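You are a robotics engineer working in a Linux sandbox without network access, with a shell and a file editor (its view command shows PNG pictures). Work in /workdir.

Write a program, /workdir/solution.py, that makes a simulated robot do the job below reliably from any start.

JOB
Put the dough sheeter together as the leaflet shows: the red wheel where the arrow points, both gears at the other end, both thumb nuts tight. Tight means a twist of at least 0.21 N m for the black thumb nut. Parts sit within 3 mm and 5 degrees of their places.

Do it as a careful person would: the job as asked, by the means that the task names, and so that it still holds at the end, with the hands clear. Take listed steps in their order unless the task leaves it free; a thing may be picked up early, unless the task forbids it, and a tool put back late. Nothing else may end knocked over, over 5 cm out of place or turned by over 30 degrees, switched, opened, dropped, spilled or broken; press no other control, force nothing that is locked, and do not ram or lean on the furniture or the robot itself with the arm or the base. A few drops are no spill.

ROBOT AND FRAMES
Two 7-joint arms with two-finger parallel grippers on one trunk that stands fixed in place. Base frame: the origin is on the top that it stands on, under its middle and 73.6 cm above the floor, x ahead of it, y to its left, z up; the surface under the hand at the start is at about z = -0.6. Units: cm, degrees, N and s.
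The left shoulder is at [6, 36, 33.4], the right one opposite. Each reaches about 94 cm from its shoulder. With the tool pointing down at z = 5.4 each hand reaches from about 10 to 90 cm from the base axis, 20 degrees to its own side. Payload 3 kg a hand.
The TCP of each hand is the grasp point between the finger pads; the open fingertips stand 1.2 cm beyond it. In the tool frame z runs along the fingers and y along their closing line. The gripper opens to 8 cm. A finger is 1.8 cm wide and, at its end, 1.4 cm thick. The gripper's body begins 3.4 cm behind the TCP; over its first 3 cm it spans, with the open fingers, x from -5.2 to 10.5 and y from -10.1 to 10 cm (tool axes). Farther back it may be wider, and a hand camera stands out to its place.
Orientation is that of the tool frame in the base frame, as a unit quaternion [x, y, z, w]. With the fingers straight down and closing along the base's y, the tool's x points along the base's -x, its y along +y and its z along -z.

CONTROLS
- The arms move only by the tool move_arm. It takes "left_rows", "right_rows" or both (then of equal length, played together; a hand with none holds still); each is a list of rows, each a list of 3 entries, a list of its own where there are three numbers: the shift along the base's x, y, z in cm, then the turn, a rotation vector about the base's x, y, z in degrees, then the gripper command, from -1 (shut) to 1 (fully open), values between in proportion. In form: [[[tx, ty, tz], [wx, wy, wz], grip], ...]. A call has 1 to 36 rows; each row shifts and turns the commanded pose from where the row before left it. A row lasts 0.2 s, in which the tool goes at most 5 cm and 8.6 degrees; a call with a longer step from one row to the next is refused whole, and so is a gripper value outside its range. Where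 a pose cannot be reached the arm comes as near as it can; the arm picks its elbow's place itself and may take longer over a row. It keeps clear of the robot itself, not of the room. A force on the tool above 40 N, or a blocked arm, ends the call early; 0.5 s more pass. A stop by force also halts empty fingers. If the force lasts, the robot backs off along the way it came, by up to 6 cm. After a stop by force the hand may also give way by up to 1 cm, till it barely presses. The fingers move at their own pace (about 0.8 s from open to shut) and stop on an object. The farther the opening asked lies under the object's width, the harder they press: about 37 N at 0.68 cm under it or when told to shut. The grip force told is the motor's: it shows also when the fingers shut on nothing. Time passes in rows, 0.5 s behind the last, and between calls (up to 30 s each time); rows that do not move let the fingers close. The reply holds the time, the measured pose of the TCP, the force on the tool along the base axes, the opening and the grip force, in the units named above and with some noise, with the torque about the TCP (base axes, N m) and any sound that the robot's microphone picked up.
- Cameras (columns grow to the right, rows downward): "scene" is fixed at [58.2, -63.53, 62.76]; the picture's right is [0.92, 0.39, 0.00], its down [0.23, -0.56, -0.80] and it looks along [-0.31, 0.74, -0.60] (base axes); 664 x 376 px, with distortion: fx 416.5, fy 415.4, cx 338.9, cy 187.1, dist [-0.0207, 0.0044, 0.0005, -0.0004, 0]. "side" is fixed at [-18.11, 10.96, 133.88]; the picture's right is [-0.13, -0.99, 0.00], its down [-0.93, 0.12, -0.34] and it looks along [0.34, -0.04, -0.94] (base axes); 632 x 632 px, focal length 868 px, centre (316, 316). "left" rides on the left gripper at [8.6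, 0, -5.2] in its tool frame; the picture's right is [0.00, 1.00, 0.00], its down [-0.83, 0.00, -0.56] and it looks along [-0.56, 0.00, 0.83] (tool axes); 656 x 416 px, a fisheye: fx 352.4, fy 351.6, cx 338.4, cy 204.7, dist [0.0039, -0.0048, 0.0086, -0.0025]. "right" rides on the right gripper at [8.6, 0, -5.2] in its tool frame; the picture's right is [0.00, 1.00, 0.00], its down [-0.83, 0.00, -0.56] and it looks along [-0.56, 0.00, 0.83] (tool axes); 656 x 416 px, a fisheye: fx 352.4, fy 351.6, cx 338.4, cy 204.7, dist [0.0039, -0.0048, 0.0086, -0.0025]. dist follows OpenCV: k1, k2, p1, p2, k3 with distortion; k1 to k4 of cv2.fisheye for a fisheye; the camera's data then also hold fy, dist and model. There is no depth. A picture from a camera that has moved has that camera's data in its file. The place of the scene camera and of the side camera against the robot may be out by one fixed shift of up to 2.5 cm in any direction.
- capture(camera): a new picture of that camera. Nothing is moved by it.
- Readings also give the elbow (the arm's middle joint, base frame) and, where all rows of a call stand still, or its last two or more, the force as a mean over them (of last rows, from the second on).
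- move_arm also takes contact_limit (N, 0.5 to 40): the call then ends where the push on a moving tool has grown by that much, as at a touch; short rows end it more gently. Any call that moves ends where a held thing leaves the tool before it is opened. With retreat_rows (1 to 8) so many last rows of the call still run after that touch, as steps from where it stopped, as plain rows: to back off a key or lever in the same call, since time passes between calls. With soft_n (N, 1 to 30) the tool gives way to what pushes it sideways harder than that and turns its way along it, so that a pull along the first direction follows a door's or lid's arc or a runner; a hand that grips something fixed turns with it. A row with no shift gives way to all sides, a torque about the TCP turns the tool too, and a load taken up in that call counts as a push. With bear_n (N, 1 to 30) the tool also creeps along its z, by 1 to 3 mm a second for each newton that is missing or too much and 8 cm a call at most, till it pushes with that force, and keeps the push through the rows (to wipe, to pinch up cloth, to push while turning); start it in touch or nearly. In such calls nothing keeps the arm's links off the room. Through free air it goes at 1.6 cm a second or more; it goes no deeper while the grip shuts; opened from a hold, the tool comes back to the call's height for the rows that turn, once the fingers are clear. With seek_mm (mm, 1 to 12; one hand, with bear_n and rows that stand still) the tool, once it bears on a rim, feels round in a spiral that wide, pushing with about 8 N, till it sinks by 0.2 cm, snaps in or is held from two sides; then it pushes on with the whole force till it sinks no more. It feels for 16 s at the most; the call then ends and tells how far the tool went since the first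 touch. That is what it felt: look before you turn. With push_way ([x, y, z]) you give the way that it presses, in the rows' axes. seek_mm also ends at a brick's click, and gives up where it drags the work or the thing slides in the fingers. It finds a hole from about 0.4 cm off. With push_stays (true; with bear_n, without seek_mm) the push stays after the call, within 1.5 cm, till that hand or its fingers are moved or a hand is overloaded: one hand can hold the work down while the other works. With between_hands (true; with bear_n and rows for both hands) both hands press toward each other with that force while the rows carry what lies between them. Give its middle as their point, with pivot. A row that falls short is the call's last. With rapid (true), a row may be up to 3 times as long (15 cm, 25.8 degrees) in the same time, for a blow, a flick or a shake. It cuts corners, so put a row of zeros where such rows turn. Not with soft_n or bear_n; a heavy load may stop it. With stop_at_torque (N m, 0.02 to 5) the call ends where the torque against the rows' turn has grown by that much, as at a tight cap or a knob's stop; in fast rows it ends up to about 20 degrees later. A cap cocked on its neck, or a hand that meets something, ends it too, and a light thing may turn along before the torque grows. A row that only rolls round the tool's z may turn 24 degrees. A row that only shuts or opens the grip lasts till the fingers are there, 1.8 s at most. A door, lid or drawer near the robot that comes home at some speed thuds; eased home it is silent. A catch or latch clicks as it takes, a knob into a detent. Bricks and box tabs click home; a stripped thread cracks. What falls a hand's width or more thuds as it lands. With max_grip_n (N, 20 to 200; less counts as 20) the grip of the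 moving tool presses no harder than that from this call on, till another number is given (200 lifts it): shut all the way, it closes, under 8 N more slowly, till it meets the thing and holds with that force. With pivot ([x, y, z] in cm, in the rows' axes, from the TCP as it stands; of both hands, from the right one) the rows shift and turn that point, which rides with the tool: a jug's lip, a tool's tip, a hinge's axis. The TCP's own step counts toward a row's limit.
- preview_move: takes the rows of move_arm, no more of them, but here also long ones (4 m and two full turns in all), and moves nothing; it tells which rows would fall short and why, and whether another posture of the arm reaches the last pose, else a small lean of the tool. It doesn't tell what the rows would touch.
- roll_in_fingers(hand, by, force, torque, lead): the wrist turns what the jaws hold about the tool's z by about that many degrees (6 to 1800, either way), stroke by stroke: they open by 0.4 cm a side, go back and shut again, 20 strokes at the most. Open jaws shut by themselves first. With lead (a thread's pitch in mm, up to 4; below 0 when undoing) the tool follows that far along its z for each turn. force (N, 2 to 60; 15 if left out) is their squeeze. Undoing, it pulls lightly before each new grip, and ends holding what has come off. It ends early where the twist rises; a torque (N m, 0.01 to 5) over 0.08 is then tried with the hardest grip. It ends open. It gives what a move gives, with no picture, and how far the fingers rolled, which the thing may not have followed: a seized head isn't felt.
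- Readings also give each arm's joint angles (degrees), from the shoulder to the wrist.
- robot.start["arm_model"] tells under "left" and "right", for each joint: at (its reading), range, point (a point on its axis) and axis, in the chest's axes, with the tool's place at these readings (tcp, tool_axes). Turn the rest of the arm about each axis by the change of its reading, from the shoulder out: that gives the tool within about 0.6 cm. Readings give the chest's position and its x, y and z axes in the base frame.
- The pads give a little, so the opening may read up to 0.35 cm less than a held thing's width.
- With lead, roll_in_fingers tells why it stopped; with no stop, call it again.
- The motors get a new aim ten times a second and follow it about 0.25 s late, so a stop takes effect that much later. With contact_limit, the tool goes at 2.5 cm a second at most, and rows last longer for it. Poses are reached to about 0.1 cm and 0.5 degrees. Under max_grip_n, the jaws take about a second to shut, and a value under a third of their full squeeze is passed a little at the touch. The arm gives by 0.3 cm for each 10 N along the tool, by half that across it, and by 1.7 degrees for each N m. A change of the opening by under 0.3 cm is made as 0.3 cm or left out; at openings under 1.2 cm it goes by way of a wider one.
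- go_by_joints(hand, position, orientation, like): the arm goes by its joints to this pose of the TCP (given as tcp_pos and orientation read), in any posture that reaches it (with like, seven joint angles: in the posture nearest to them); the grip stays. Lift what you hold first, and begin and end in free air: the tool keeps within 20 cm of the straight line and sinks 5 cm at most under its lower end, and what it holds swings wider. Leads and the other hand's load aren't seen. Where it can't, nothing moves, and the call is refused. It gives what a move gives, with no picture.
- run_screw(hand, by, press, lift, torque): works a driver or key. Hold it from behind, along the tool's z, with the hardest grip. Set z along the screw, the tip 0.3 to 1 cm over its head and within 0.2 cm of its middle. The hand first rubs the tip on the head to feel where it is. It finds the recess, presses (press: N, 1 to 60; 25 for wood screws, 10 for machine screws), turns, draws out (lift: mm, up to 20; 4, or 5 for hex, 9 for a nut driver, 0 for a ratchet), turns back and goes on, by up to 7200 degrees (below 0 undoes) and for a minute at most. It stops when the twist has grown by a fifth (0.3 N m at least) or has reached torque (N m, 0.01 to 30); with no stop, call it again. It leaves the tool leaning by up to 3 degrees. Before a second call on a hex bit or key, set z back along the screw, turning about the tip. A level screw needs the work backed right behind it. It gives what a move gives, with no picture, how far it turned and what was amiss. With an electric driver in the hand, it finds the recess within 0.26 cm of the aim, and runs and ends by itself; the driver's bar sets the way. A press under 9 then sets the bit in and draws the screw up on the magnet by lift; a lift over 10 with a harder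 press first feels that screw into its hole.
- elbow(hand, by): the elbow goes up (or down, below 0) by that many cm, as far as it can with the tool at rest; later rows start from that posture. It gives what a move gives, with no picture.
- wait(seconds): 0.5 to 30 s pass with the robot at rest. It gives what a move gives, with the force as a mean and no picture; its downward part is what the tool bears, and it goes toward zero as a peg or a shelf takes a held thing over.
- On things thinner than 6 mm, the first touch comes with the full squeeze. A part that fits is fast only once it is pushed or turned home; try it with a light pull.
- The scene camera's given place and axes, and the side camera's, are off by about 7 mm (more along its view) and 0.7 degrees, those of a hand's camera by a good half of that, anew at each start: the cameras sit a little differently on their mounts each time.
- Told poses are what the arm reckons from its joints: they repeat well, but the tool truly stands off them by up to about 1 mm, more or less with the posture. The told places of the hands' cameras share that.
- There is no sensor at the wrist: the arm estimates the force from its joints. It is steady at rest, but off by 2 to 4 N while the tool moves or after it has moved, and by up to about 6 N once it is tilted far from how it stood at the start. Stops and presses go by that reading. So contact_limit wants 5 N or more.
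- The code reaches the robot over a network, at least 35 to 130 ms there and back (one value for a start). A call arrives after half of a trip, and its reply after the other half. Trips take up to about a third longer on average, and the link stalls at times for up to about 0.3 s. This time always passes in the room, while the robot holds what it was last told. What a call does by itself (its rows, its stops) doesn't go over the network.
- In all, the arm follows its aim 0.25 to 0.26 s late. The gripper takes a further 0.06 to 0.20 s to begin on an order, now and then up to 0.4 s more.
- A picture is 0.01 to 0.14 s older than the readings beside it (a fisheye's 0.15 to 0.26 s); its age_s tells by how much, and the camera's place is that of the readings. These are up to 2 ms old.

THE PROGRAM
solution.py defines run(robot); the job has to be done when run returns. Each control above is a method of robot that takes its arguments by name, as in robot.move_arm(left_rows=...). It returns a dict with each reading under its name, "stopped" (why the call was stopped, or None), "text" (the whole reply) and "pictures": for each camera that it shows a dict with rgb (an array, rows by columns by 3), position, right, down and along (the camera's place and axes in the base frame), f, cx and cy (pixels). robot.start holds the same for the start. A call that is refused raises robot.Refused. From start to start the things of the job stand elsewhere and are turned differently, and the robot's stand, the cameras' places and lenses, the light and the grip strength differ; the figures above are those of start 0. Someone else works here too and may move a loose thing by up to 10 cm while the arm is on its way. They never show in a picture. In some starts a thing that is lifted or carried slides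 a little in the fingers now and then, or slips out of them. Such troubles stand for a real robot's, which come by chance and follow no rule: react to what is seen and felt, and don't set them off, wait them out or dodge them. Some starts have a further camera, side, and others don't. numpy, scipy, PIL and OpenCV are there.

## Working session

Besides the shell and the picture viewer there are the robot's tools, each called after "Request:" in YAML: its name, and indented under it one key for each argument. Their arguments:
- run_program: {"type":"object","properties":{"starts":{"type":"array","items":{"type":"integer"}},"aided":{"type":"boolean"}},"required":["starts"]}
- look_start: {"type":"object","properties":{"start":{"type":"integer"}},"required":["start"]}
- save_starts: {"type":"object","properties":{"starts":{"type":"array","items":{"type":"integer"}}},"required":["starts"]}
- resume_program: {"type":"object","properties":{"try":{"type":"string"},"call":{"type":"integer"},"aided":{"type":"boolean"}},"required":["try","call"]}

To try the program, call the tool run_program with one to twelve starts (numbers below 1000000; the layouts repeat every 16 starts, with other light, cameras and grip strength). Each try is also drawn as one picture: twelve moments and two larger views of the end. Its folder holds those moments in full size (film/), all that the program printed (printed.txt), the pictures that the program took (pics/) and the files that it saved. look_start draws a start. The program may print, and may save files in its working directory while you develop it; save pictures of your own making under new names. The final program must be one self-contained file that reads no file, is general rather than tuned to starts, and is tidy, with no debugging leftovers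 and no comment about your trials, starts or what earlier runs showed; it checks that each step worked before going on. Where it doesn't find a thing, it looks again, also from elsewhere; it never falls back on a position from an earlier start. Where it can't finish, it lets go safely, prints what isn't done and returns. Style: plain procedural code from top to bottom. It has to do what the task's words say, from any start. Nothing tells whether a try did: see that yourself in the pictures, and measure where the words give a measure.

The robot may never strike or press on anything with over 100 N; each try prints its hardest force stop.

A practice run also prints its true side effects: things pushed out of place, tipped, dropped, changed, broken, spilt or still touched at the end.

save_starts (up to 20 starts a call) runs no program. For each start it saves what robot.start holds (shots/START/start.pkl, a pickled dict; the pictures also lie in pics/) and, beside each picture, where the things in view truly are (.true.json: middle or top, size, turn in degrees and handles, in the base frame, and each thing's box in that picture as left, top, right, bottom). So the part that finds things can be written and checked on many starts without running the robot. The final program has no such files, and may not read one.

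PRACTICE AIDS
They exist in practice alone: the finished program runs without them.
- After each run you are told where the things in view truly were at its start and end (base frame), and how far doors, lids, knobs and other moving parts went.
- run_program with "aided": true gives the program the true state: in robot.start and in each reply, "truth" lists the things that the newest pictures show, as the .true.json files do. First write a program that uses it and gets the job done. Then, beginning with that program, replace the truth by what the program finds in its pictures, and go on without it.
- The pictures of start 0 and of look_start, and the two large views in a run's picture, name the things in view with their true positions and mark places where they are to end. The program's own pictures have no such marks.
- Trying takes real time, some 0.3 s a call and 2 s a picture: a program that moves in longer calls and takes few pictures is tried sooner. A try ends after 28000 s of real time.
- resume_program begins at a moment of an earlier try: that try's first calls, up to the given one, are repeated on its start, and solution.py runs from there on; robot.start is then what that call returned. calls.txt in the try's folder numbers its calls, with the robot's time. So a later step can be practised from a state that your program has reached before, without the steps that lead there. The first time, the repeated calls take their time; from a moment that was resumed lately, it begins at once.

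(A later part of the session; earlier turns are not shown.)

```bash
cd /workdir; cat src/e_motion.py
```

```text
# ---------------------------------------------------------------- clearances

WAY_MARGIN = 2.0
JOINT_WEIGHTS = np.array([1, 1, 1, 1, 0.6, 0.6, 0.3])
PARKED = np.array([0, -25, 0, 110, 0, 80, 0.0])


def make_thing(kind, at, scale, shape=None):
    return {'kind': kind, 'model': shape or MODELS[kind], 'pose': at, 'scale': scale, 'placed': False}


def model_points(shape):
    if 'points' not in shape:
        solids = np.r_[shape['solids'], WHEEL_SWEEP] if shape is MODELS['wheel roller'] else shape['solids']
        shape['points'] = surface_points(solids, shape['spacing'] * 1.2)
    return shape['points']


def thing_points(thing, at=None):
    return apply(thing['pose'] if at is None else at, model_points(thing['model']) * thing['scale'])


def thinned(points, spacing):
    return points[np.unique(np.round(points / spacing), axis=0, return_index=True)[1]]


def group_points(group, spacing):
    return thinned(np.concatenate([apply(at, surface_points(solids, spacing)) for at, solids in group]), spacing / 2)


def tool_now(job, hand):
    reply = job['reply']
    return pose(reply[hand + '_tcp_pos'], Rotation.from_quat(reply[hand + '_orientation']).as_matrix())


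def joints_now(job, hand):
    return np.array(job['reply'][hand + '_joint angles'], float)


def opening_now(job, hand):
    return job['reply'][hand + '_gripper_width']


def held_by(job, hand):
    return job['held'] if job['held'] and job['held']['hand'] == hand else None


def hand_cover(job, hand):
    """Coarse points on a hand and on what it holds, in the tool's axes."""
    points = [job['hand points'], surface_points(finger_solids(opening_now(job, hand)), 2.5)]
    held = held_by(job, hand)
    if held:
        points.append(thinned(thing_points(held['thing'], held['seat']), 1.2))
    return np.concatenate(points)


def lying_things(job, without=()):
    gone = [*without, job['held']['thing']] if job['held'] else without
    return [thing for thing in job['things'] if not any(thing is other for other in gone)]


def surroundings(job, hand, without=()):
    """Points on all that an arm has to keep clear of."""
    other = OTHER[hand]
    arm = job['arms'][other]
    middles = sphere_middles(arm, *link_motions(arm, joints_now(job, other)[None]))[0]
    ball = unit(surface_points(np.array([box((0, 0, 0), (1, 1, 1))], float), 0.7))
    points = np.concatenate([job['robot points'], apply(tool_now(job, other), hand_cover(job, other)),
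                             (middles[:, None] + arm['radius'][:, None, None] * ball).reshape(-1, 3)]
                            + [thing_points(thing) for thing in lying_things(job, without)])
    return {'points': points, 'tree': cKDTree(points, balanced_tree=False), 'cover': hand_cover(job, hand),
            'arm': job['arms'][hand]}


def wall_room(job, points):
    """How far points are from the table and the walls."""
    return (job['bounds'][:, 3] - points @ job['bounds'][:, :3].T).min(-1)


def arm_room(job, hand, joints, scene, with_hand=True):
    """For rows of joint angles, the least gap to the surroundings and to the arm's own foot."""
    arm = job['arms'][hand]
    turns, shifts = link_motions(arm, joints)
    middles, radii, link = sphere_middles(arm, turns, shifts), arm['radius'], arm['link']
    gaps = np.minimum(scene['tree'].query(middles[:, link > 0], distance_upper_bound=14)[0],
                      wall_room(job, middles[:, link > 0])) - radii[link > 0]
    tools = tool_poses(arm, turns, shifts)
    cover = scene['cover'] @ tools[:, :3, :3].transpose(0, 2, 1) + tools[:, None, :3, 3]
    room = np.minimum(gaps.min(1), 6)
    for row in range(len(joints)):
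        wrist = cdist(middles[row, link >= 4], middles[row, link <= 1]) - radii[link >= 4, None] - radii[link <= 1]
        own = cdist(cover[row], middles[row, link <= 3]) - radii[link <= 3]
        room[row] = min(room[row], wrist.min() + 1, own.min())
    if with_hand:
        gaps = np.minimum(scene['tree'].query(cover, distance_upper_bound=7)[0] - 0.6, wall_room(job, cover))
        room = np.minimum(room, gaps.min(1))
    return room


def make_gauge(group, low, high):
    """A table of the distances to a group of solids, in steps of a millimetre."""
    lines = [np.arange(first, last, 0.1) for first, last in zip(low, high)]
    layers = []
    for x in lines[0]:
        points = np.stack(np.meshgrid(x, lines[1], lines[2], indexing='ij'), -1).reshape(-1, 3)
        layers.append(np.min([inside_distance(solids, apply(inverse(at), points)) for at, solids in group], 0))
    return np.float32(low), np.array(layers, np.float32).reshape([len(line) for line in lines])


def read_gauge(gauge, x, y, z):
    low, table = gauge
    index = 0
    for values, first, size in zip((x, y, z), low, table.shape):
        index = index * size + np.clip((values - first) * 10 + 0.5, 0, size - 1).astype(np.int32)
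    return table.ravel()[index]


def hand_room(job, points, tools, openings):
    """For each tool pose and opening, the least gap between the hand and the points, up to a centimetre."""
    tools, gaps = np.float32(tools), []
    points, halves = np.float32(points).T, np.broadcast_to(np.float32(openings) / 2, len(tools))
    for first in range(0, len(tools), 16):
        part = slice(first, first + 16)
        x, y, z = (tools[part, :3, :3].transpose(0, 2, 1) @ (points - tools[part, :3, 3:])).transpose(1, 0, 2)
        y = np.abs(y)
        row, column = np.nonzero((x > -6.2) & (x < 12) & (y < 11.4) & (z > -20) & (z < 2.2))
        x, y, z = x[row, column], y[row, column], z[row, column]
        least = np.ones(len(halves[part]), np.float32)
        np.minimum.at(least, row, np.minimum(read_gauge(job['body gauge'], x, y, z),
                                             read_gauge(job['finger gauge'], x, y - halves[part][row], z)))
        gaps.append(least)
    return np.concatenate(gaps)


# ---------------------------------------------------------------- moving

def take_reply(job, hand, reply, aim):
    """Keeps a move's readings and the pose that the arm now aims at; tells whether it went through."""
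    job['reply'] = reply
    now = tool_now(job, hand)
    through = not reply['stopped'] and distance(now, aim) < 0.7 and angle_between(now, aim) < 3
    job['aim'][hand] = aim if through else now
    held = held_by(job, hand)
    if held:
        held['thing']['pose'] = now @ held['seat']
    return through


def rows_to(job, hand, targets, step=4.0):
    rows, last = [], job['aim'][hand]
    for target in targets:
        for stage in between(last, target, step):
            swing = rotation_vector(stage[:3, :3] @ last[:3, :3].T)
            rows.append([(stage[:3, 3] - last[:3, 3]).tolist(), swing.tolist(), job['grip'][hand]])
            last = stage
    return rows


def glide(job, hand, *targets, step=4.0, **options):
    """Moves the tool in straight lines; tells whether it got there."""
    rows = rows_to(job, hand, targets, step)
    for first in range(0, len(rows), 36):
        part, aim = rows[first:first + 36], job['aim'][hand]
        for shift, swing, _ in part:
            aim = pose(aim[:3, 3] + shift, nudge(np.r_[shift, swing])[:3, :3] @ aim[:3, :3])
        if not take_reply(job, hand, job['robot'].move_arm(**{hand + '_rows': part}, **options), aim):
            return False
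    return True


def set_opening(job, hand, opening, **options):
    job['grip'][hand] = float(np.clip(opening / 4 - 1, -1, 1))
    glide(job, hand, job['aim'][hand], **options)


def follow(arm, joints, targets):
    """The postures that an arm takes along a straight way of its tool, or None."""
    way = []
    for target in targets:
        joints, reached = solve_joints(arm, [joints], target, 8)
        joints = joints[0]
        if not reached[0] or limit_room(arm, joints) < 1:
            return None
        way.append(joints)
    return np.array(way)


def tool_at(arm, joints):
    return tool_poses(arm, *link_motions(arm, np.array([joints], float)))[0]


def raised(arm, joints, height):
    """A posture with the tool higher up and drawn in from the room's edges."""
    at = tool_at(arm, joints)
    target = shifted(at, Z * max(3, height - at[2, 3]) + np.clip([35, 0, 0] - at[:3, 3], -4, 4) * (1, 1, 0))
    return solve_joints(arm, [joints], target, 12)[0][0]


def way_is_clear(job, hand, stations, scene):
    """Checks a way that runs straight in the joints from station to station."""
    way = np.concatenate([np.linspace(first, second, 2 + int((np.abs(second - first) * JOINT_WEIGHTS).max() / 2))
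                          for first, second in zip(stations, stations[1:])])
    gone = np.r_[0, np.cumsum((np.abs(np.diff(way, axis=0)) * JOINT_WEIGHTS).max(1))]
    first, last = arm_room(job, hand, way[[0, -1]], scene)
    need = np.minimum(WAY_MARGIN, np.minimum(first + 0.08 * gone, last + 0.08 * (gone[-1] - gone))) - 0.2
    return all((arm_room(job, hand, way[part::4], scene) >= need[part::4]).all() for part in range(min(4, len(way))))


def routes(job, hand, goal):
    """Ways to a posture, the plain ones first."""
    arm, start = job['arms'][hand], joints_now(job, hand)
    yield [start, goal]
    for height in (24, 36, 46):
        up, over = raised(arm, start, height), raised(arm, goal, height)
        yield [start, up, goal]
        yield [start, over, goal]
        yield [start, up, over, goal]
    up, over = raised(arm, start, 32), raised(arm, goal, 32)
    for spread in np.linspace(0, 40, 40):
        middle = np.r_[20, -20, 0, 120, 0, 60, (start[6] + goal[6]) / 2] + job['chance'].normal(0, 1, 7) * spread
        yield [start, up, np.clip(middle, *(arm['range'] + (5, -5)).T), over, goal]


def travel(job, hand, goal, scene):
    """Takes an arm through free air to a posture; tells whether it got there."""
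    arm = job['arms'][hand]
    for stations in routes(job, hand, goal):
        if not way_is_clear(job, hand, stations, scene):
            continue
        for first, second in zip(stations, stations[1:]):
            hops = 1 + int((np.abs(second - first) * JOINT_WEIGHTS).max() / 60)
            for joints in np.linspace(first, second, hops + 1)[1:]:
                target = tool_at(arm, joints)
                try:
                    reply = job['robot'].go_by_joints(
                        hand=hand, position=target[:3, 3].tolist(), like=joints.tolist(),
                        orientation=Rotation.from_matrix(target[:3, :3]).as_quat().tolist())
                except job['robot'].Refused as refusal:
                    debug('refused', hand, joints, refusal)
                    return False
                if not take_reply(job, hand, reply, target):
                    debug('travel stopped', hand, reply['stopped'], joints, joints_now(job, hand))
                    return False
                if np.abs(joints_now(job, hand) - joints).max() > 15:
                    debug('posture differs', joints, joints_now(job, hand))
        return True
    debug('no route', hand, joints_now(job, hand), goal)
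    return False


def park(job, hand):
    if np.abs(joints_now(job, hand) - PARKED).max() < 12:
        return True
    return any(travel(job, hand, PARKED, surroundings(job, hand)) for _ in range(2))


def take_turn(job, hand):
    """Only one arm works at a time; the other waits high above its own side."""
    if not park(job, OTHER[hand]):
        raise RuntimeError('the ' + OTHER[hand] + ' arm finds no way out')


def posture_cost(arm, joints, near):
    return ((np.abs(joints - near) * JOINT_WEIGHTS).sum(-1) * 0.3 + np.abs(joints[..., [2, 4]]).sum(-1) * 0.3
            + np.maximum(0, 15 - limit_room(arm, joints)) * 4)


def clear_postures(job, hand, targets, scene, margin, with_hand=True, count=3):
    """The handiest postures with room that put the tool at one of the targets, with the target's index."""
    arm = job['arms'][hand]
    joints, which = postures(arm, targets)
    cost = posture_cost(arm, joints, joints_now(job, hand))
    order = np.argsort(np.where(limit_room(arm, joints) > 3, cost, np.inf))[:np.sum(limit_room(arm, joints) > 3)]
    found = []
    for first in range(0, len(order), 12):
        part = order[first:first + 12]
        room = arm_room(job, hand, joints[part], scene, with_hand)
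        found += [(cost[row] + 12 * max(0, 4 - gap), row) for row, gap in zip(part, room) if gap > margin]
        if len(found) >= count:
            break
    return [(joints[row], which[row]) for _, row in sorted(found)[:count]]


# ---------------------------------------------------------------- looking

def take_view(job, hand):
    picture = job['robot'].capture(camera=hand)['pictures'][hand]
    view = make_view(picture, hand, job['told mounts'][hand], opening_now(job, hand))
    keep_view(job, view, picture)
    return view


def camera_of(job, view):
    return view['tool'] @ job['mounts'][view['hand']]


def look_from(job, hand, eye, target, scene, steepest=70):
    """Takes a picture of a target from a place, if the arm can get its camera there."""
    along = unit(np.asarray(target, float) - eye)
    right = unit(np.cross(along, Z + 0.001 * X))
    straight = pose(eye, np.c_[right, np.cross(along, right), along])
    targets = np.array([straight @ pose(axes=turn(Z, roll)) @ inverse(job['mounts'][hand]) for roll in range(0, 360, 30)])
    covers = scene['cover'][::3] @ targets[:, :3, :3].transpose(0, 2, 1) + targets[:, None, :3, 3]
    room = np.minimum(scene['tree'].query(covers, distance_upper_bound=4)[0], wall_room(job, covers)).min(1)
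    targets = targets[(room > WAY_MARGIN) & (targets[:, 2, 2] < -np.cos(np.radians(steepest)))]
    if len(targets):
        for joints, _ in clear_postures(job, hand, targets, scene, WAY_MARGIN, count=2):
            if travel(job, hand, joints, scene):
                return take_view(job, hand)
    return None
```

```bash
cd /workdir; cat src/i_a_grips.py
```

```text
# ---------------------------------------------------------------- planning grips

# The leaflet's steps: what is fitted, its name, and its place in the frame.
STEPS = ([('wheel roller', 'wheel roller', (0, 0, SLOT_FLOOR + 1.02))]
         + [('block', 'lower block', (a * UPRIGHT_X, 0, SLOT_FLOOR + 3.16)) for a in SIGNS]
         + [('plain roller', 'plain roller', (0, 0, SLOT_FLOOR + 5.3))]
         + [('block', 'upper block', (a * UPRIGHT_X, 0, SLOT_FLOOR + 7.44)) for a in SIGNS]
         + [('bridge', 'bridge', (0, 0, UPRIGHT_TOP))]
         + [('nut', 'thumb nut', (a * UPRIGHT_X, a * STUD_Y, UPRIGHT_TOP + BRIDGE_THICKNESS + 0.75)) for a in SIGNS]
         + [('plate', 'feed plate', (0, a * PIN_Y, PIN_POST_TOP)) for a in SIGNS])
HALF_TURNS = [np.eye(3), turn(Z, 180)]
ROLLS = [turn(X, roll) for roll in range(-45, 46, 15)]
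SYMMETRIES = {'wheel roller': ROLLS, 'plain roller': ROLLS, 'bridge': HALF_TURNS, 'plate': HALF_TURNS,
              'block': HALF_TURNS + [turn(X, 180), turn(Y, 180)], 'nut': spun([np.eye(3)], range(0, 360, 20))}
# The faces that a part can be set down on, from the right one to the worst.
FACES = {'block': [[np.eye(3), turn(X, 180)], [turn(axis, 90 * a) for axis in (X, Y) for a in SIGNS]],
         'nut': [[np.eye(3)], [turn(Y, 90 * a) for a in SIGNS], [turn(Y, 180)]],
         'plate': [[np.eye(3)], [turn(Y, 90 * a) for a in SIGNS], [turn(Y, 180)]]}
LEAST_GAP, STEEPEST = 0.2, 56


def grip_family(scale, width, closings, spots, offsets, pitches, exact=True):
    """Grips that put a spot of the part at an offset from the TCP; spots and offsets end with a cost."""
    return [{'tool': pose(np.multiply(spot[:3], scale), closing @ turn(Y, pitch)) @ pose((-aside, 0, -depth)),
             'width': width * scale, 'cost': spot[3] + cost, 'exact': exact}
            for closing in closings for spot in spots for aside, depth, cost in offsets for pitch in pitches]


def make_grips(job, kind):
    """The ways to hold a part. With an exact grip it can go to its place; the others only serve to lay it elsewhere."""
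    scale = job['frame']['scale']
    across, along = [half @ DOWN for half in HALF_TURNS], [turn(Z, 90 * a) @ DOWN for a in SIGNS]
    middle, pitches, around = [(0, 0, 0, 0)], range(-40, 41, 10), range(-180, 180, 10)
    if 'roller' in kind:
        balance = 0.5 if kind == 'wheel roller' else -0.3
        grips = grip_family(scale, 4.0, across, [(x, 0, 0, 1.5 * abs(x - balance)) for x in np.arange(-4.5, 4.6, 0.75)],
                            [(0, 0, 0)], range(-50, 51, 5))
        if kind == 'wheel roller':
            grips += grip_family(scale, 1.23, along, [(9.28, 0, 2.4, 25)], [(0, 0, 0)], pitches, False)
    elif kind == 'bridge':
        offsets = [(0, 0.55, 0), (0, 0.9, 1)]
        grips = grip_family(scale, 1.38, across[:1], [(x, 0, 1.75, 1.5 * abs(x)) for x in np.arange(-2.7, 2.8, 0.9)], offsets, pitches)
        grips += grip_family(scale, 6.72, along[:1], [(0, 0, 1.75, 5)], offsets, pitches, False)
        grips += grip_family(scale, 5.88, across[:1], [(x, 0, 0.4, 4 + abs(x)) for x in (-7, -5, 5, 7)], [(0, 1, 0)], pitches, False)
    elif kind == 'plate':
        grips = grip_family(scale, 0.49, along, [(5.405, y, 1.6, abs(y)) for y in (-1.8, -0.9, 0, 0.9, 1.8)],
                            [(0, 0.55, 0), (0, 0.9, 1.5)], pitches)
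        grips += grip_family(scale, 5.66, across, [(0, 0, 0.3, 2), (5.3, 0, 1.2, 3)], [(0, 0.5, 0), (0, 1.1, 1)], around, False)
    elif kind == 'nut':
        grips = grip_family(scale, 2.86, across[:1], [(0, 0, 0.2, 0)], [(0, 0.65, 0), (0, 0.95, 2)], [0])
        grips += grip_family(scale, 2.86, across[:1], [(0, 0, 0.1, 0)], [(0, 0.3, 0), (0, 0.65, 0.5), (0, 1, 2)], around, False)
    else:
        offsets = [(aside, depth, 3 * abs(aside) + cost) for aside in (-0.45, 0, 0.45)
                   for depth, cost in ((0.55, 0), (0.85, 0.3), (1.15, 1.5))]
        grips = grip_family(scale, 2.26, along[:1], middle, offsets, range(-90, 90, 10))
        offsets = [(0, depth, 2 * depth) for depth in (0.55, 1.0, 1.4)]
        grips += grip_family(scale, 2.8, across[:1], middle, offsets, range(-90, 90, 10), False)
        grips += grip_family(scale, 2.2, [turn(X, 90) @ DOWN], middle, offsets, range(-90, 90, 10), False)
    gaps = hand_room(job, model_points(MODELS[kind]) * scale, [grip['tool'] for grip in grips],
                     [grip['width'] + 0.5 for grip in grips])
    return [grip for grip, gap in zip(grips, gaps) if gap > 0.12]


def points_near(scene, place, radius=24):
    return scene['points'][scene['tree'].query_ball_point(place, radius)]


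def tool_gaps(job, points, tools, openings):
    """The least gaps between the hand at these poses and the points, the table or the walls."""
    tools = np.asarray(tools)
    tips = np.array([(0.9 * a, b, 1.2) for a, b in CORNERS]) * np.ones((len(tools), 1, 1))
    tips[..., 1] *= np.reshape(openings, (-1, 1)) / 2 + 1.42
    walls = [wall_room(job, corners @ tools[:, :3, :3].transpose(0, 2, 1) + tools[:, None, :3, 3]).min(1)
             for corners in (job['hand points'], tips)]
    return np.min([hand_room(job, points, tools, openings), walls[0] - 0.3, walls[1] + 0.1], 0)


def shaft_gaps(job, points, tools, openings, back=0.0, least=LEAST_GAP):
    """The same for the whole way in: straight down, and then by so much along the fingers."""
    tools, gaps = np.asarray(tools), np.ones(len(tools))
    openings = np.broadcast_to(openings, len(tools))
    for along, up in [(along, 0) for along in np.arange(0, back + 0.1, 0.8)] + [(back, up) for up in (1, 2, 3.5, 5.5, 8, 11)]:
        left = gaps >= least
        if left.any():
            moved = tools[left]
            moved[:, :3, 3] += up * Z - along * moved[:, :3, 2]
            gaps[left] = np.minimum(gaps[left], tool_gaps(job, points, moved, openings[left]))
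    return gaps


def tilt_cost(tool):
    return (slant(-tool[:3, 2]) / 14) ** 2


def strain(scene, tool):
    """What a leaning tool and a wrist near its end cost."""
    return tilt_cost(tool) + 0.4 * max(0, abs(bearing_and_roll(scene['arm'], tool)[1] + 45) - 140)


def ways_in(job, scene, thing, goal, seats, width):
    """For each seat in the hand, the ways for a part to its place: cost, tool pose, and how far short the hand stops."""
    points, ways = points_near(scene, goal[:3, 3]), [[] for _ in seats]
    trials = [(index, goal @ pose(axes=symmetry) @ inverse(seat))
              for index, seat in enumerate(seats) for symmetry in SYMMETRIES[thing['kind']]]
    trials = [(index, tool) for index, tool in trials
              if slant(-tool[:3, 2]) < 45 and not ('roller' in thing['kind'] and abs(tool[2, 1]) > 0.14)]
    slot = UPRIGHT_TOP * thing['scale'] + table_height(job) - goal[2, 3]
    for short in np.arange(0, slot - 0.7, 0.3) if thing['kind'] == 'block' else [0]:
        if trials:
            gaps = shaft_gaps(job, points, [shifted(tool, Z * short) for _, tool in trials], width + 0.7)
            for (index, tool), gap in zip(trials, gaps):
                if gap >= LEAST_GAP:
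                    ways[index].append((strain(scene, tool) + short + 1.2 / gap, tool, short))
            trials = [trial for trial, gap in zip(trials, gaps) if gap < (0.5 if short == 0 else LEAST_GAP)]
    return [sorted(found, key=lambda way: way[0]) for found in ways]


def grudge(job, tool):
    """What it costs to come back to a grip that has failed."""
    return 20 * sum(distance(tool, old) < 1.5 and angle_between(tool, old) < 25 for old in job['failed'])


def ways_to_take(job, scene, thing, grips):
    """Grips for which the hand has room where the part lies, the best first."""
    points = np.concatenate([points_near(scene, thing['pose'][:3, 3]), thing_points(thing)])
    trials = [(grip, thing['pose'] @ pose(axes=symmetry) @ grip['tool'])
              for grip in grips for symmetry in SYMMETRIES[thing['kind']]]
    trials = sorted([(grip['cost'] + strain(scene, tool) + grudge(job, tool), grip, tool)
                     for grip, tool in trials if slant(-tool[:3, 2]) < STEEPEST], key=lambda trial: trial[0])
    for first in range(0, len(trials), 100):
        costs, grips, tools = zip(*trials[first:first + 100])
        options = [(slack, back, np.minimum(8, [grip['width'] + slack for grip in grips]))
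                   for slack in (0.7, 1.2, 2.0) for back in (0, 2.4)]
        gaps = np.array([shaft_gaps(job, points, tools, openings, back) for _, back, openings in options])
        extra = np.where(gaps >= LEAST_GAP, 1.2 / np.maximum(gaps, 0.1), np.inf) + [[1 / slack + back / 2] for slack, back, _ in options]
        for index in np.argsort(costs + extra.min(0))[:np.isfinite(extra.min(0)).sum()]:
            _, back, openings = options[extra[:, index].argmin()]
            yield {'cost': costs[index] + extra[:, index].min(), 'grip': grips[index], 'tool': tools[index],
                   'opening': openings[index], 'back': back}


def pinches(thing, tools, openings):
    """How deep a small part lies between the pads at these poses, and how wide it is there."""
    x, y, z = (tools[:, :3, :3].transpose(0, 2, 1) @ (thinned(thing_points(thing), 0.25).T - tools[:, :3, 3:])).transpose(1, 0, 2)
    depth = np.minimum(1.2 - z, 1.2 - np.abs(x)) * (np.abs(y) < openings[:, None] / 2)
    bite = np.zeros(len(tools))
    for level in np.arange(0.1, 1.01, 0.1):
        inside = depth > level
        width = np.where(inside, y, -9).max(1) - np.where(inside, y, 9).min(1)
        bite += 0.1 * ramp(width / np.ptp(model_points(thing['model']), axis=0)[:2].max() / thing['scale'], 0.45, 0.62)
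    return bite


def cramped_ways(job, scene, thing):
    """Searches all leanings of the hand for some pinch of a small part where no regular grip has room."""
    middle, chance = thing['pose'][:3, 3], job['chance']
    points = np.concatenate([thinned(points_near(scene, middle, 20), 0.3), thinned(thing_points(thing), 0.2)])

    def judge(values):
        tools = np.tile(np.eye(4), (len(values), 1, 1))
        tools[:, :3, :3] = Rotation.from_euler('ZYX', values[:, :3], degrees=True).as_matrix() @ DOWN
        tools[:, :3, 3] = middle - (tools[:, :3, :3] @ values[:, 3:6, None])[..., 0]
        bite, gaps = pinches(thing, tools, values[:, 6]), shaft_gaps(job, points, tools, values[:, 6], least=0.1)
        worth = (np.minimum(gaps, 0.3) + 0.3 * np.minimum(gaps, 0.6) + np.minimum(bite, 0.45) + 0.3 * bite - 0.04 * np.abs(values[:, 4])
                 - (values[:, 1] / 140) ** 2 - (values[:, 2] / 60) ** 2 - [grudge(job, tool) / 40 for tool in tools])
        return worth, tools, bite, gaps

    low, high = np.array([-720, -50, -25, -0.8, -2.5, 0.3, 3]), np.array([720, 50, 25, 0.8, 2.5, 2.2, 8])
    values = chance.uniform(low, high, (2400, 7))
    values[:, 4] *= (values[:, 6] - 3) / 5
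    sector = (values[:, 0] % 360 // 15).astype(int)
    worth = judge(values)[0]
    values = np.array([values[sector == index][rank] for index in range(24) for rank in np.argsort(-worth[sector == index])[:2]])
    for reach in np.geomspace(1, 0.1, 22):
        trials = np.clip(values[:, None] + chance.normal(0, reach, (len(values), 10, 7)) * (8, 8, 5, 0.3, 0.5, 0.25, 0.6), low, high)
        trials[:, 0] = values
        worth = judge(trials.reshape(-1, 7))[0].reshape(len(values), -1)
        values = trials[np.arange(len(values)), worth.argmax(1)]
    worth, tools, bite, gaps = judge(values)
    debug('cramped', [(round(worth[i], 2), round(bite[i], 2), round(gaps[i], 2), values[i].round(1)) for i in np.argsort(-worth)[:2]])
    for index in np.argsort(-worth):
        if bite[index] > 0.25 and gaps[index] > 0.12:
            tool = tools[index] @ pose((0, values[index, 4], 0))
            yield {'cost': -worth[index], 'tool': tools[index], 'opening': values[index, 6], 'back': 0, 'aside': values[index, 4],
                   'grip': {'tool': inverse(thing['pose']) @ tool, 'width': 2.6 * thing['scale'], 'exact': False}}


def free_height(job, scene, tool, cover, least):
    """How far over a pose the hand, with what it holds, is in free air."""
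    for height in np.arange(least, 24, 1.5):
        if scene['tree'].query(apply(shifted(tool, Z * height), cover), distance_upper_bound=3)[0].min() > 2.2:
            break
    return height


def posture_over(job, hand, scene, tool, height, back=0.0):
    """A posture over a tool pose from which the arm can go straight down to it, or None."""
    above = shifted(tool, Z * height - back * tool[:3, 2])
    for joints, _ in clear_postures(job, hand, [above], scene, 1.0, with_hand=False):
        way = follow(job['arms'][hand], joints, between(above, shifted(tool, -Z * 0.3)))
        if way is not None and arm_room(job, hand, way, scene, with_hand=False).min() > 0.6:
            return joints
    return None


def stretch(job, hand, places):
    """How far places are from an arm's handiest distance."""
    return np.abs(np.linalg.norm(places[..., :2] - job['arms'][hand]['point'][0, :2], axis=-1) - 48)


def hands_for(job, place):
    return sorted(HANDS, key=lambda hand: stretch(job, hand, place) - 4 * (hand == job['busy']))


def planning_scene(job, hand, without):
    """The surroundings as they will be once the other arm has made way."""
    other, arm = OTHER[hand], job['arms'][OTHER[hand]]
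    at = tool_at(arm, PARKED)
    parked = {other + '_joint angles': PARKED, other + '_tcp_pos': at[:3, 3],
              other + '_orientation': Rotation.from_matrix(at[:3, :3]).as_quat()}
    return surroundings({**job, 'reply': {**job['reply'], **parked}}, hand, without)


def plan_take(job, hand, scene, thing, ways, can_finish):
    """The first of the ways to take a part that the arm reaches and can go on from."""
    tried = []
    for way in ways:
        if any(angle_between(way['tool'], old) < 13 and distance(way['tool'], old) < 2 for old in tried):
            continue
        cover = np.concatenate([scene['cover'], thinned(thing_points(thing, inverse(way['grip']['tool'])), 1)])
        height = free_height(job, scene, way['tool'], cover, 7.5)
        joints = posture_over(job, hand, scene, way['tool'], height, way['back'])
        if joints is None:
            tried.append(way['tool'])
        elif can_finish(way['grip']):
            return {**way, 'hand': hand, 'joints': joints, 'height': height}
    return None


def plan_fitting(job, thing, goal, without=()):
    """A way to take a part so that it can go straight to its place, or None."""
    grips = [grip for grip in job['grips'][thing['kind']] if grip['exact']]
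    plans = []
    for hand in hands_for(job, thing['pose'][:3, 3]):
        scene = planning_scene(job, hand, [thing, *without])
        ways = ways_in(job, scene, thing, goal, [inverse(grip['tool']) for grip in grips], grips[0]['width'])
        usable = [{**grip, 'cost': grip['cost'] + found[0][0], 'ways': found} for grip, found in zip(grips, ways) if found]
        plan = plan_take(job, hand, scene, thing, ways_to_take(job, scene, thing, usable), lambda grip: any(
            posture_over(job, hand, scene, tool, 11) is not None for _, tool, _ in grip['ways'][:4]))
        if plan:
            plans.append(plan)
            if plan['cost'] < 11:
                break
    return min(plans, key=lambda plan: plan['cost'], default=None)


def lying_rank(thing):
    """How many quarter turns a part is from lying on its right face."""
    levels = FACES.get(thing['kind'], [[np.eye(3)]])
    return int(np.argmax([max(face[2] @ thing['pose'][2, :3] for face in faces) for faces in levels]))


def ways_to_rest(job, thing, seat, width):
    """How a part that sits so in the hand can be laid on the open table: cost, rank of the face, and the part's pose."""
    faces = [[turn(Y, -5) @ roll for roll in ROLLS]] if thing['kind'] == 'wheel roller' else [ROLLS]
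    ways = []
    for rank, level in enumerate(FACES.get(thing['kind'], faces if 'roller' in thing['kind'] else [[np.eye(3)]])):
        for face in level:
            for ease in (0, -7, 7, -14, 14) if thing['kind'] in ('block', 'nut') else (0,):
                at = pose(axes=face @ turn(seat[1, :3], ease))
                at[:3, 3] = 35, 0, table_height(job) - thing_points(thing, at)[:, 2].min()
                tool = at @ inverse(seat)
                if slant(-tool[:3, 2]) < STEEPEST and tool_gaps(job, np.zeros((0, 3)), [tool], width + 1)[0] > 0.1:
                    ways.append((40 * rank + abs(ease) + tilt_cost(tool) / 2, rank, at))
                    break
    return sorted(ways, key=lambda way: way[0])


def plan_laying_down(job, hand, scene, thing, seat, width):
    """A free spot to lay a part on: the part's pose, the tool's, and the posture over it; or None."""
    heights = scene['points'][:, 2] - table_height(job)
    low, tall = (cKDTree(scene['points'][(heights > least) & (heights < 22), :2], balanced_tree=False) for least in (-1, 3.5))
    spots = GRID[::8, ::8][(on_table(job, 8) & (GRID[..., 0] > 10))[::8, ::8]]
    room = low.query(spots)[0]
    cost = (np.maximum(0, 13 - tall.query(spots)[0]) + np.maximum(0, 6 - room) + 0.04 * np.linalg.norm(spots - thing['pose'][:2, 3], axis=1)
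            + 0.4 * np.maximum(0, stretch(job, hand, spots) - 11) + 100 * (room < 3))
    tried = 0
    for _, _, lying in ways_to_rest(job, thing, seat, width)[:2]:
        for spot in spots[np.argsort(cost)[:150]]:
            points = points_near(scene, (*spot, 0), 32)
            for yaw in range(0, 360, 30):
                at = pose((*spot, lying[2, 3]), turn(Z, yaw) @ lying[:3, :3])
                tool = at @ inverse(seat)
                if low.query(thinned(thing_points(thing, at), 1)[:, :2])[0].min() > 1.5 and shaft_gaps(job, points, [tool], width + 1, least=0.1)[0] > 0.1:
                    joints, tried = posture_over(job, hand, scene, tool, 8), tried + 1
                    if joints is not None:
                        return {'at': at, 'tool': tool, 'joints': joints, 'height': 8}
                    if tried > 80:
                        return None
    return None


def plan_shifting(job, thing, without=()):
    """A way to take a part so that it can be laid down elsewhere, on a better face if need be; or None."""
    grips = []
    for grip in job['grips'][thing['kind']]:
        ways = ways_to_rest(job, thing, inverse(grip['tool']), grip['width'])
        if ways and ways[0][1] <= lying_rank(thing):
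            grips.append({**grip, 'cost': grip['cost'] + ways[0][0]})
    for cramped in (False, True)[:2 if thing['kind'] in ('block', 'nut') else 1]:
        found = None
        for hand in hands_for(job, thing['pose'][:3, 3]):
            scene = planning_scene(job, hand, [thing, *without])
            found = (found or list(cramped_ways(job, scene, thing))) if cramped else None
            plan = plan_take(job, hand, scene, thing, found if cramped else ways_to_take(job, scene, thing, grips),
                             lambda grip: plan_laying_down(job, hand, scene, thing, inverse(grip['tool']), grip['width']))
            if plan:
                return plan
    return None
```

```bash
cd /workdir; cat src/i_sight.py src/j_work.py src/k_run.py
```

```text
# ---------------------------------------------------------------- close looks

SIDES = np.array([turn(Z, bearing) @ turn(Y, lean)[:, 2] for lean in (12, 34, 50) for bearing in range(0, 360, 30)])


def size_of(thing):
    return np.linalg.norm(model_points(thing['model']), axis=1).max() * thing['scale']


def look_at(job, hand, thing, earlier, span):
    """A picture of a thing from a side that shows it well and differs from the earlier views, or None."""
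    scene, points = surroundings(job, hand), thinned(thing_points(thing), size_of(thing) / 2)
    middle = (points.min(0) + points.max(0)) / 2
    eyes, here = middle + span * SIDES, tool_now(job, hand) @ job['mounts'][hand]
    cost = 0.4 * np.linalg.norm(eyes - here[:3, 3], axis=1) + 60 * np.abs(SIDES[:, 2] - 0.83)
    for view in earlier:
        cost += 90 * np.maximum(0, 1.05 - np.linalg.norm(SIDES - unit(camera_of(job, view)[:3, 3] - middle), axis=1))
    others = [other for other in lying_things(job, [thing]) if distance(other['pose'], pose(middle)) < span + size_of(other)]
    for index, eye in enumerate(eyes):
        backs = [(other, inverse(other['pose'])) for other in others]
        cost[index] += 120 * np.mean(np.any([np.zeros(len(points))] + [
            hidden(other['model']['solids'], apply(back, eye) / other['scale'], apply(back, points + 0.4 * Z) / other['scale'])
            for other, back in backs], 0))
    for steepest, count in ((25, 4), (50, 14), (70, len(eyes))):
        for eye in eyes[np.argsort(cost)[:count]]:
            view = look_from(job, hand, eye, middle, scene, steepest)
            if view:
                return view
    return None


def look_round(job, hand, thing, count, span):
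    take_turn(job, hand)
    views = []
    for _ in range(count):
        views += filter(None, [look_at(job, hand, thing, views, span)])
    return views


def level_out(thing):
    """Turns a roller's z upwards, and takes a part that lies all but flat to lie flat."""
    axes = thing['pose'][:3, :3]
    upright = max([a * axis for axis in axes.T for a in SIGNS], key=lambda way: way[2])
    if 'roller' in thing['kind']:
        across = unit(np.cross(Z, axes[:, 0]))
        axes = np.c_[axes[:, 0], across, np.cross(axes[:, 0], across)]
    elif np.radians(slant(upright)) * size_of(thing) < 0.12:
        axes = turn(np.cross(upright, Z) + 1e-9, slant(upright)) @ axes
    thing['pose'] = pose(thing['pose'][:3, 3], axes)


def forget(job, thing):
    job['things'] = [other for other in job['things'] if other is not thing]


def loose_parts(job, kind=None):
    return [thing for thing in lying_things(job) if thing['kind'] in KINDS and not thing['placed']
            and kind in (None, thing['kind'])]


def search_region(job):
    return on_table(job, 1) & (GRID[..., 0] > -3) & ~footprint(job['leaflet'], 1)


def add_parts(job, views, kind, region):
    """Takes up the missing parts of a kind that the views show in a region."""
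    missing = KINDS[kind]['count'] - sum(thing['kind'] == kind for thing in job['things'])
    found = candidates(job, views, kind, region, missing)[:missing] if missing else []
    for thing in found:
        level_out(thing)
        debug('found', kind, thing['pose'][:3, 3], round(thing['worth'], 2))
    job['things'] += found
    return found


def search_near(job, kind, place):
    """Looks for a missing part around a place."""
    region = search_region(job) & (np.linalg.norm(GRID - place[:2], axis=-1) < 22)
    spot = make_thing('spot', pose((*place[:2], table_height(job) + 2)), 1.0, MODELS['block'])
    return add_parts(job, look_round(job, hands_for(job, place)[0], spot, 4, 38), kind, region)


def inspect(job, hand, thing):
    """Pins a part down from nearby; tells whether it is where it was thought to be."""
    views = look_round(job, hand, thing, 2, 21 + size_of(thing) / 2)
    if not views:
        return False
    facts, start = KINDS[thing['kind']], thing['pose']
    poses = [pose(start[:3, 3], axes @ start[:3, :3]) for axes in spun([np.eye(3)], range(-6, 7, 3))]
    worth, near = pin_down(job, views, thing, poses, (1, 1, 1), 2), thing['pose']
    if worth < facts['sure'] + 0.1 or size_of(thing) < 3:
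        views += filter(None, [look_at(job, hand, thing, views, 21 + size_of(thing) / 2)] if worth < facts['sure'] else [])
        poses = [near] + [pose(start[:3, 3], turn(Z, heading(start[:3, 0])) @ axes) for axes in facts['attitudes']]
        worth = pin_down(job, views, thing, poses, (1, 1, 1), 5)
    level_out(thing)
    debug('inspect', thing['kind'], [view['name'] for view in views], round(worth, 2), thing['pose'][:3, 3], thing['pose'][:3, 3] - start[:3, 3], thing['pose'][2, :3])
    thing['worth'] = worth
    return worth > 0.75 * facts['sure']


def read_arrow(job, views):
    """How clearly the red arrow on the frame's base points along the frame's x; below zero, against it."""
    frame, scores = job['frame'], {a: 0 for a in SIGNS}
    spots = np.stack(np.meshgrid(np.arange(-2.2, 2.21, 0.05), np.arange(-0.9, 0.91, 0.05)), -1)
    x, y = np.moveaxis(np.abs(spots[6:-6, 6:-6]), -1, 0)
    arrow = np.where(spots[6:-6, 6:-6, 0] < 0.45, y < 0.17, y < 0.45 * (1.6 - x) / 1.15).astype(np.float32)
    for side in SIGNS:
        points = np.dstack([spots + (0, side * 7.45), np.full(spots.shape[:2], BASE_TOP + 0.05)])
        for view in views:
            seen = inverse(camera_of(job, view)) @ frame['pose']
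            if not hidden(frame['model']['solids'], inverse(seen)[:3, 3] / frame['scale'], points[18, ::8]).any():
                red = sample(tints(view['rgb'])[..., 0], project(view['lens'], apply(seen, points * frame['scale'])))
                for a in SIGNS:
                    match = cv2.matchTemplate(red, np.ascontiguousarray(arrow[:, ::a]), cv2.TM_CCOEFF_NORMED).max()
                    scores[a] += max(0, match - 0.4) ** 2
    debug('arrow', scores)
    return (scores[1] - scores[-1]) / (scores[1] + scores[-1] + 0.05)


# ---------------------------------------------------------------- taking and laying down

TOUCH = 7


def goal_of(job, place):
    return job['frame']['pose'] @ pose(np.multiply(place, job['frame']['scale']))


def creep(job, hand, target, limit=TOUCH):
    """Goes to a pose, the last of the way slowly, and stops at a touch; tells whether it got there."""
    way = target[:3, 3] - job['aim'][hand][:3, 3]
    if np.linalg.norm(way) > 3.5 and not glide(job, hand, shifted(target, -2 * unit(way)), step=0.5, contact_limit=limit):
        return False
    return glide(job, hand, target, step=0.2, contact_limit=limit)


def rise(job, hand, height):
    return glide(job, hand, shifted(job['aim'][hand], Z * height), step=1.0)


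def still_there(job, hand, thing):
    """Corrects a part's pose by a picture from where the hand is; tells whether the part shows there."""
    view = take_view(job, hand)
    at, share = fit_thing(job, [view], thing, thing['pose'], (0.3, 0.3, 0.01, 0.1, 0.1, 2), (9, 6, 4, 2))
    match = colour_match(job, [view], thing, at)
    debug('still there', view['name'], round(share, 2), match and round(match, 2), at[:3, 3] - thing['pose'][:3, 3], round(angle_between(at, thing['pose']), 1))
    if match is None:
        return True
    if share < 0.25 or match < 0.25 or distance(at, thing['pose']) > 0.7:
        return False
    thing['pose'] = at
    return True


def find_seat(job, view, spread):
    """Corrects how the held part sits in the hand, and searches wider if it has slid; tells whether it was seen."""
    held = job['held']
    thing, pads = held['thing'], view['tool'] @ pose((0, 0, 0.4))
    start = view['tool'] @ held['seat']
    at, share = fit_thing(job, [view], thing, start, spread, (10, 6, 4, 3, 2), pads)
    if share < 0.8 * held['share']:
        debug('seat doubtful', round(share, 2))
        for pitch in (0, -4, 4, -9, 9, -16, 16, -25, 25):
            for slide in ((0, 0), (0, 0.4), (0.4, 0), (-0.4, 0), (0, 0.9)):
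                guess = pads @ nudge(np.array([slide[0], 0, slide[1], 0, pitch, 0.0])) @ inverse(pads) @ start
                trial = fit_thing(job, [view], thing, guess, (0.3, 0.1, 0.3, 1, 5, 1), (16, 10, 6, 4, 3, 2), pads)
                at, share = max((at, share), (trial[0], trial[1] - 0.04), key=lambda fit: fit[1])
            if share > 0.85 * held['share']:
                break
    change = inverse(pads) @ at @ inverse(start) @ pads
    debug('seat', view['name'], round(share, 2), change[:3, 3], rotation_vector(change[:3, :3]))
    if share > 0.25:
        held['seat'], held['share'], thing['pose'] = inverse(view['tool']) @ at, share, at
    return share > 0.25


def holding(job):
    held = job['held']
    return abs(opening_now(job, held['hand']) - held['opening']) < 0.4


def take(job, thing, plan):
    """Picks a part up; tells whether the hand now holds it in free air."""
    hand, grip = plan['hand'], inverse(thing['pose']) @ plan['tool']
    take_turn(job, hand)
    job['busy'], back = hand, pose((0, 0, -plan['back']))
    if not travel(job, hand, plan['joints'], surroundings(job, hand)):
        job['failed'].append(plan['tool'])
        return False
    set_opening(job, hand, plan['opening'])
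    if not still_there(job, hand, thing):
        return False
    there = creep(job, hand, shifted(thing['pose'] @ grip @ back, 3 * Z)) and still_there(job, hand, thing)
    for station in [shifted(thing['pose'] @ grip @ back, 3 * Z), thing['pose'] @ grip @ back] + [thing['pose'] @ grip] * (plan['back'] > 0):
        there = there and creep(job, hand, station)
    off = inverse(tool_now(job, hand)) @ thing['pose'] @ grip
    debug('take', hand, there, job['reply']['stopped'], off[:3, 3])
    if there:
        set_opening(job, hand, 0)
        debug('closed', opening_now(job, hand), round(plan['grip']['width'], 2), job['reply'][hand + '_wrist_force'])
        if abs(opening_now(job, hand) - plan['grip']['width']) < (0.3 if plan['grip']['exact'] else 0.9):
            seat = nudge(np.r_[off[:3, 3] * (1, 0, 1) - Y * plan.get('aside', 0), rotation_vector(off[:3, :3]) * Y]) @ inverse(grip)
            job['held'] = {'hand': hand, 'thing': thing, 'seat': seat, 'opening': opening_now(job, hand), 'share': 0.45}
            if creep(job, hand, shifted(job['aim'][hand], Z), 30) and rise(job, hand, plan['height'] - 1) and holding(job):
                debug('lifted', opening_now(job, hand), job['reply'][hand + '_wrist_force'], job['reply'][hand + '_moment'])
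                find_seat(job, take_view(job, hand), (0.05, 0.1, 0.05, 0.5, 1, 0.5) if plan['grip']['exact'] else (0.3, 0.3, 0.3, 8, 8, 8))
                return True
            job['held'] = None
        set_opening(job, hand, plan['opening'])
    job['failed'].append(plan['tool'])
    glide(job, hand, job['aim'][hand] @ back)
    rise(job, hand, max(1, plan['tool'][2, 3] + plan['height'] - job['aim'][hand][2, 3]))
    return False


def let_go(job, height):
    hand = job['held']['hand']
    width, job['held'] = job['held']['opening'], None
    set_opening(job, hand, width + 0.7)
    rise(job, hand, height)


def lay_down(job):
    """Lays the held part on a free spot of the table."""
    held = job['held']
    hand, thing = held['hand'], held['thing']
    scene = surroundings(job, hand)
    plan = plan_laying_down(job, hand, scene, thing, held['seat'], held['opening'])
    if plan is None or not travel(job, hand, plan['joints'], scene):
        raise RuntimeError('there is no place to lay the ' + thing['kind'] + ' down')
    creep(job, hand, shifted(plan['tool'], -0.3 * Z))
    debug('laid', plan['at'][:3, 3], tool_now(job, hand)[:3, 3] - plan['tool'][:3, 3], job['reply']['stopped'])
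    let_go(job, plan['height'])
    thing['pose'] = plan['at']


# ---------------------------------------------------------------- fitting

# How far over its place a part first meets the frame; rollers and blocks meet the top of the slots.
ENTRIES = {'bridge': STUD_TOP - UPRIGHT_TOP, 'nut': STUD_TOP - UPRIGHT_TOP - BRIDGE_THICKNESS, 'plate': PIN_TOP - PIN_POST_TOP}


def sight_in(job, local):
    """From a picture of the held part over the frame, the tool's pose that puts the part at a pose in the frame."""
    view, frame = take_view(job, job['held']['hand']), job['frame']
    find_seat(job, view, (0.03, 0.05, 0.03, 0.3, 0.5, 0.3))
    about = frame['pose'] @ pose(local[:3, 3])
    at, share = fit_thing(job, [view], frame, frame['pose'], (0.2, 0.2, 0.03, 0.05, 0.05, 0.5), (6, 4, 3, 2), about)
    change = inverse(about) @ at @ pose(local[:3, 3])
    debug('frame', view['name'], round(share, 2), change[:3, 3], rotation_vector(change[:3, :3]))
    return (at if share > 0.25 else frame['pose']) @ local @ inverse(job['held']['seat'])


def steady(job, hand, target):
    """Brings the tool to a pose, making up for the sag of the arm and the stick of its joints."""
    creep(job, hand, target, 10)
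    for _ in range(3):
        now = tool_now(job, hand)
        off = np.r_[target[:3, 3] - now[:3, 3], rotation_vector(target[:3, :3] @ now[:3, :3].T)]
        debug('steady', off)
        if job['reply']['stopped'] or np.linalg.norm(off * (1, 1, 0.3, 0.05, 0.05, 0.15)) < 0.045:
            break
        aim = job['aim'][hand]
        glide(job, hand, pose(aim[:3, 3] + 0.6 * off[:3], nudge(0.6 * off)[:3, :3] @ aim[:3, :3]))


def put_in(job, place):
    """Takes the held part to its place; tells whether it went in."""
    held, goal = job['held'], goal_of(job, place)
    hand, thing = held['hand'], held['thing']
    scene = surroundings(job, hand)
    for _, tool, short in ways_in(job, scene, thing, goal, [held['seat']], held['opening'])[0][:6]:
        height = free_height(job, scene, tool, scene['cover'], 3)
        joints = posture_over(job, hand, scene, tool, height)
        if joints is not None and travel(job, hand, joints, scene):
            break
    else:
        return False
    local = inverse(job['frame']['pose']) @ tool @ held['seat']
    entry = ENTRIES.get(thing['kind'], UPRIGHT_TOP + 1.1 - place[2]) * thing['scale']
    debug('put in', thing['kind'], 'height', height, 'entry', round(entry, 2), 'short', short, 'tilt', round(slant(-tool[:3, 2])), joints)
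    creep(job, hand, shifted(sight_in(job, local), Z * (entry + 0.5)), 10)
    tool = sight_in(job, local)
    steady(job, hand, shifted(tool, Z * (entry + 0.5)))
    checkpoint(job)
    if thing['kind'] == 'nut':
        return screw_on(job, tool, entry)
    start = job['aim'][hand]
    for aside in [(0, 0), (0, 0.12), (0, -0.12), (0.12, 0), (-0.12, 0)]:
        over = shifted(start, job['frame']['pose'][:3, :2] @ aside)
        glide(job, hand, over, step=0.5)
        glide(job, hand, shifted(over, -Z * (entry + 0.5 - short + 0.2 * (short == 0))), step=0.2, contact_limit=12)
        left = tool_now(job, hand)[2, 3] - tool[2, 3]
        debug('push', aside, round(left, 2), bool(job['reply']['stopped']), job['reply'][hand + '_wrist_force'], job['reply'][hand + '_moment'], tool_now(job, hand)[:2, 3] - tool[:2, 3])
        take_view(job, hand)
        if left < short + 0.25:
            let_go(job, height - short)
            thing['pose'], thing['placed'] = job['frame']['pose'] @ local, True
            views = look_round(job, hand, thing, 2, 20)
            at, share = fit_thing(job, views, thing, thing['pose'], (0.1, 0.1, 0.5, 1, 1, 1))
            debug('placed', [view['name'] for view in views], round(share, 2), at[:3, 3] - thing['pose'][:3, 3])
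            return True
        glide(job, hand, over, step=0.5)
    raise RuntimeError('not in')


def screw_on(job, tool, entry):
    raise RuntimeError('nut')


def fit_part(job, kind, name, place):
    """One step of the leaflet."""
    for _ in range(6):
        checkpoint(job)
        if not job['held']:
            parts = loose_parts(job, kind)
            thing = min(parts, key=lambda part: distance(part['pose'], goal_of(job, place)))
            if not inspect(job, hands_for(job, thing['pose'][:3, 3])[0], thing):
                forget(job, thing)
                search_near(job, kind, thing['pose'][:3, 3])
                continue
            plan = plan_fitting(job, thing, goal_of(job, place)) or plan_shifting(job, thing)
            if plan is None:
                break
            debug('plan', name, plan['hand'], 'exact' if 'ways' in plan['grip'] else 'shift', round(plan['cost'], 1), 'tilt', round(slant(-plan['tool'][:3, 2])), plan['grip']['tool'][:3, 3], round(plan['opening'], 1), plan['height'], plan['back'])
            if not take(job, thing, plan):
                continue
            job['held']['exact'] = 'ways' in plan['grip']
            checkpoint(job)
        if job['held']['exact'] and put_in(job, place):
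            return
        lay_down(job)
    raise RuntimeError('the ' + name + ' could not be fitted')


# ---------------------------------------------------------------- the job

SURVEY = [((42, 14, 42), (30, 6, 0)), ((24, 12, 42), (36, 2, 0)), ((22, 22, 42), (13, 16, 0)),
          ((28, 38, 42), (26, 46, 0)), ((44, 38, 42), (48, 46, 0)), ((44, 22, 42), (56, 24, 0))]


def begin(robot):
    """All that the program keeps track of. Till the room is seen, its bounds are drawn close."""
    job = {'robot': robot, 'reply': robot.start, 'things': [], 'held': None, 'chance': np.random.default_rng(0),
           'arms': {hand: make_arm(robot.start, hand) for hand in HANDS}, 'grip': dict.fromkeys(HANDS, 1.0),
           'hand points': group_points(HAND_BODY, 2.2), 'robot points': group_points(ROBOT_FIXED + KEEP_CLEAR, 1.0),
           'body gauge': make_gauge(HAND_BODY, (-6.3, 0, -20.1), (12.1, 11.6, -2.2)),
           'finger gauge': make_gauge([(pose(), finger_solids(0)[3:])], (-2.2, -1.2, -4.5), (2.3, 3.8, 2.4)),
           'bounds': np.array([[0, 0, -1, -28], [1, 0, 0, 66], [0, 1, 0, 52], [0, -1, 0, 52.0]]),
           'views': [], 'white': {}, 'wood': {}, 'failed': [], 'busy': None}
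    job['aim'] = {hand: tool_now(job, hand) for hand in HANDS}
    job['told mounts'] = {hand: inverse(job['aim'][hand]) @ make_view(robot.start['pictures'][hand], hand, pose(), 8)['tool']
                          for hand in HANDS}
    job['mounts'] = dict(job['told mounts'])
    return job


def survey(job):
    for hand, side in (('right', -1), ('left', 1)):
        take_turn(job, hand)
        scene = surroundings(job, hand)
        for eye, target in SURVEY:
            job['views'] += filter(None, [look_from(job, hand, np.multiply(eye, (1, side, 1)), np.multiply(target, (1, side, 1)), scene)])


def learn_the_room(job):
    survey(job)
    for hand in HANDS:
        set_white(job, hand)
    if not find_frame(job):
        raise RuntimeError('the frame was not found')
    wood = from_above(job, job['views'], ['wood'], table_height(job), job['things'])['wood']
    find_walls(job, wood)
    find_leaflet(job, wood)
    job['leaflet'] = job['things'][-1]
    near = look_round(job, 'left', job['frame'], 4, 27) + look_round(job, 'right', job['frame'], 4, 27)
    debug('far', job['frame']['pose'][:3, 3], job['frame']['scale'])
    share = calibrate(job, near + best_views(job, job['views'], job['frame'], 4), (8, 5, 4, 3, 2, 2))
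    debug('near', share, job['frame']['pose'][:3, 3], job['frame']['scale'], [(inverse(job['told mounts'][h]) @ job['mounts'][h])[:3, 3] for h in HANDS])
    job['views'] += near
    if read_arrow(job, near) < 0:
        job['frame']['pose'] = job['frame']['pose'] @ pose(axes=turn(Z, 180))
    job['grips'] = {kind: make_grips(job, kind) for kind in KINDS}
    for kind in KINDS:
        add_parts(job, job['views'], kind, search_region(job))
    find_stands(job)


def run(robot):
    job = resumed(robot)
    if job is None:
        job = begin(robot)
        learn_the_room(job)
    try:
        for job['step'] in range(job.get('step', 0), len(STEPS)):
            fit_part(job, *STEPS[job['step']])
    except RuntimeError as trouble:
        print('Not done:', trouble)
```

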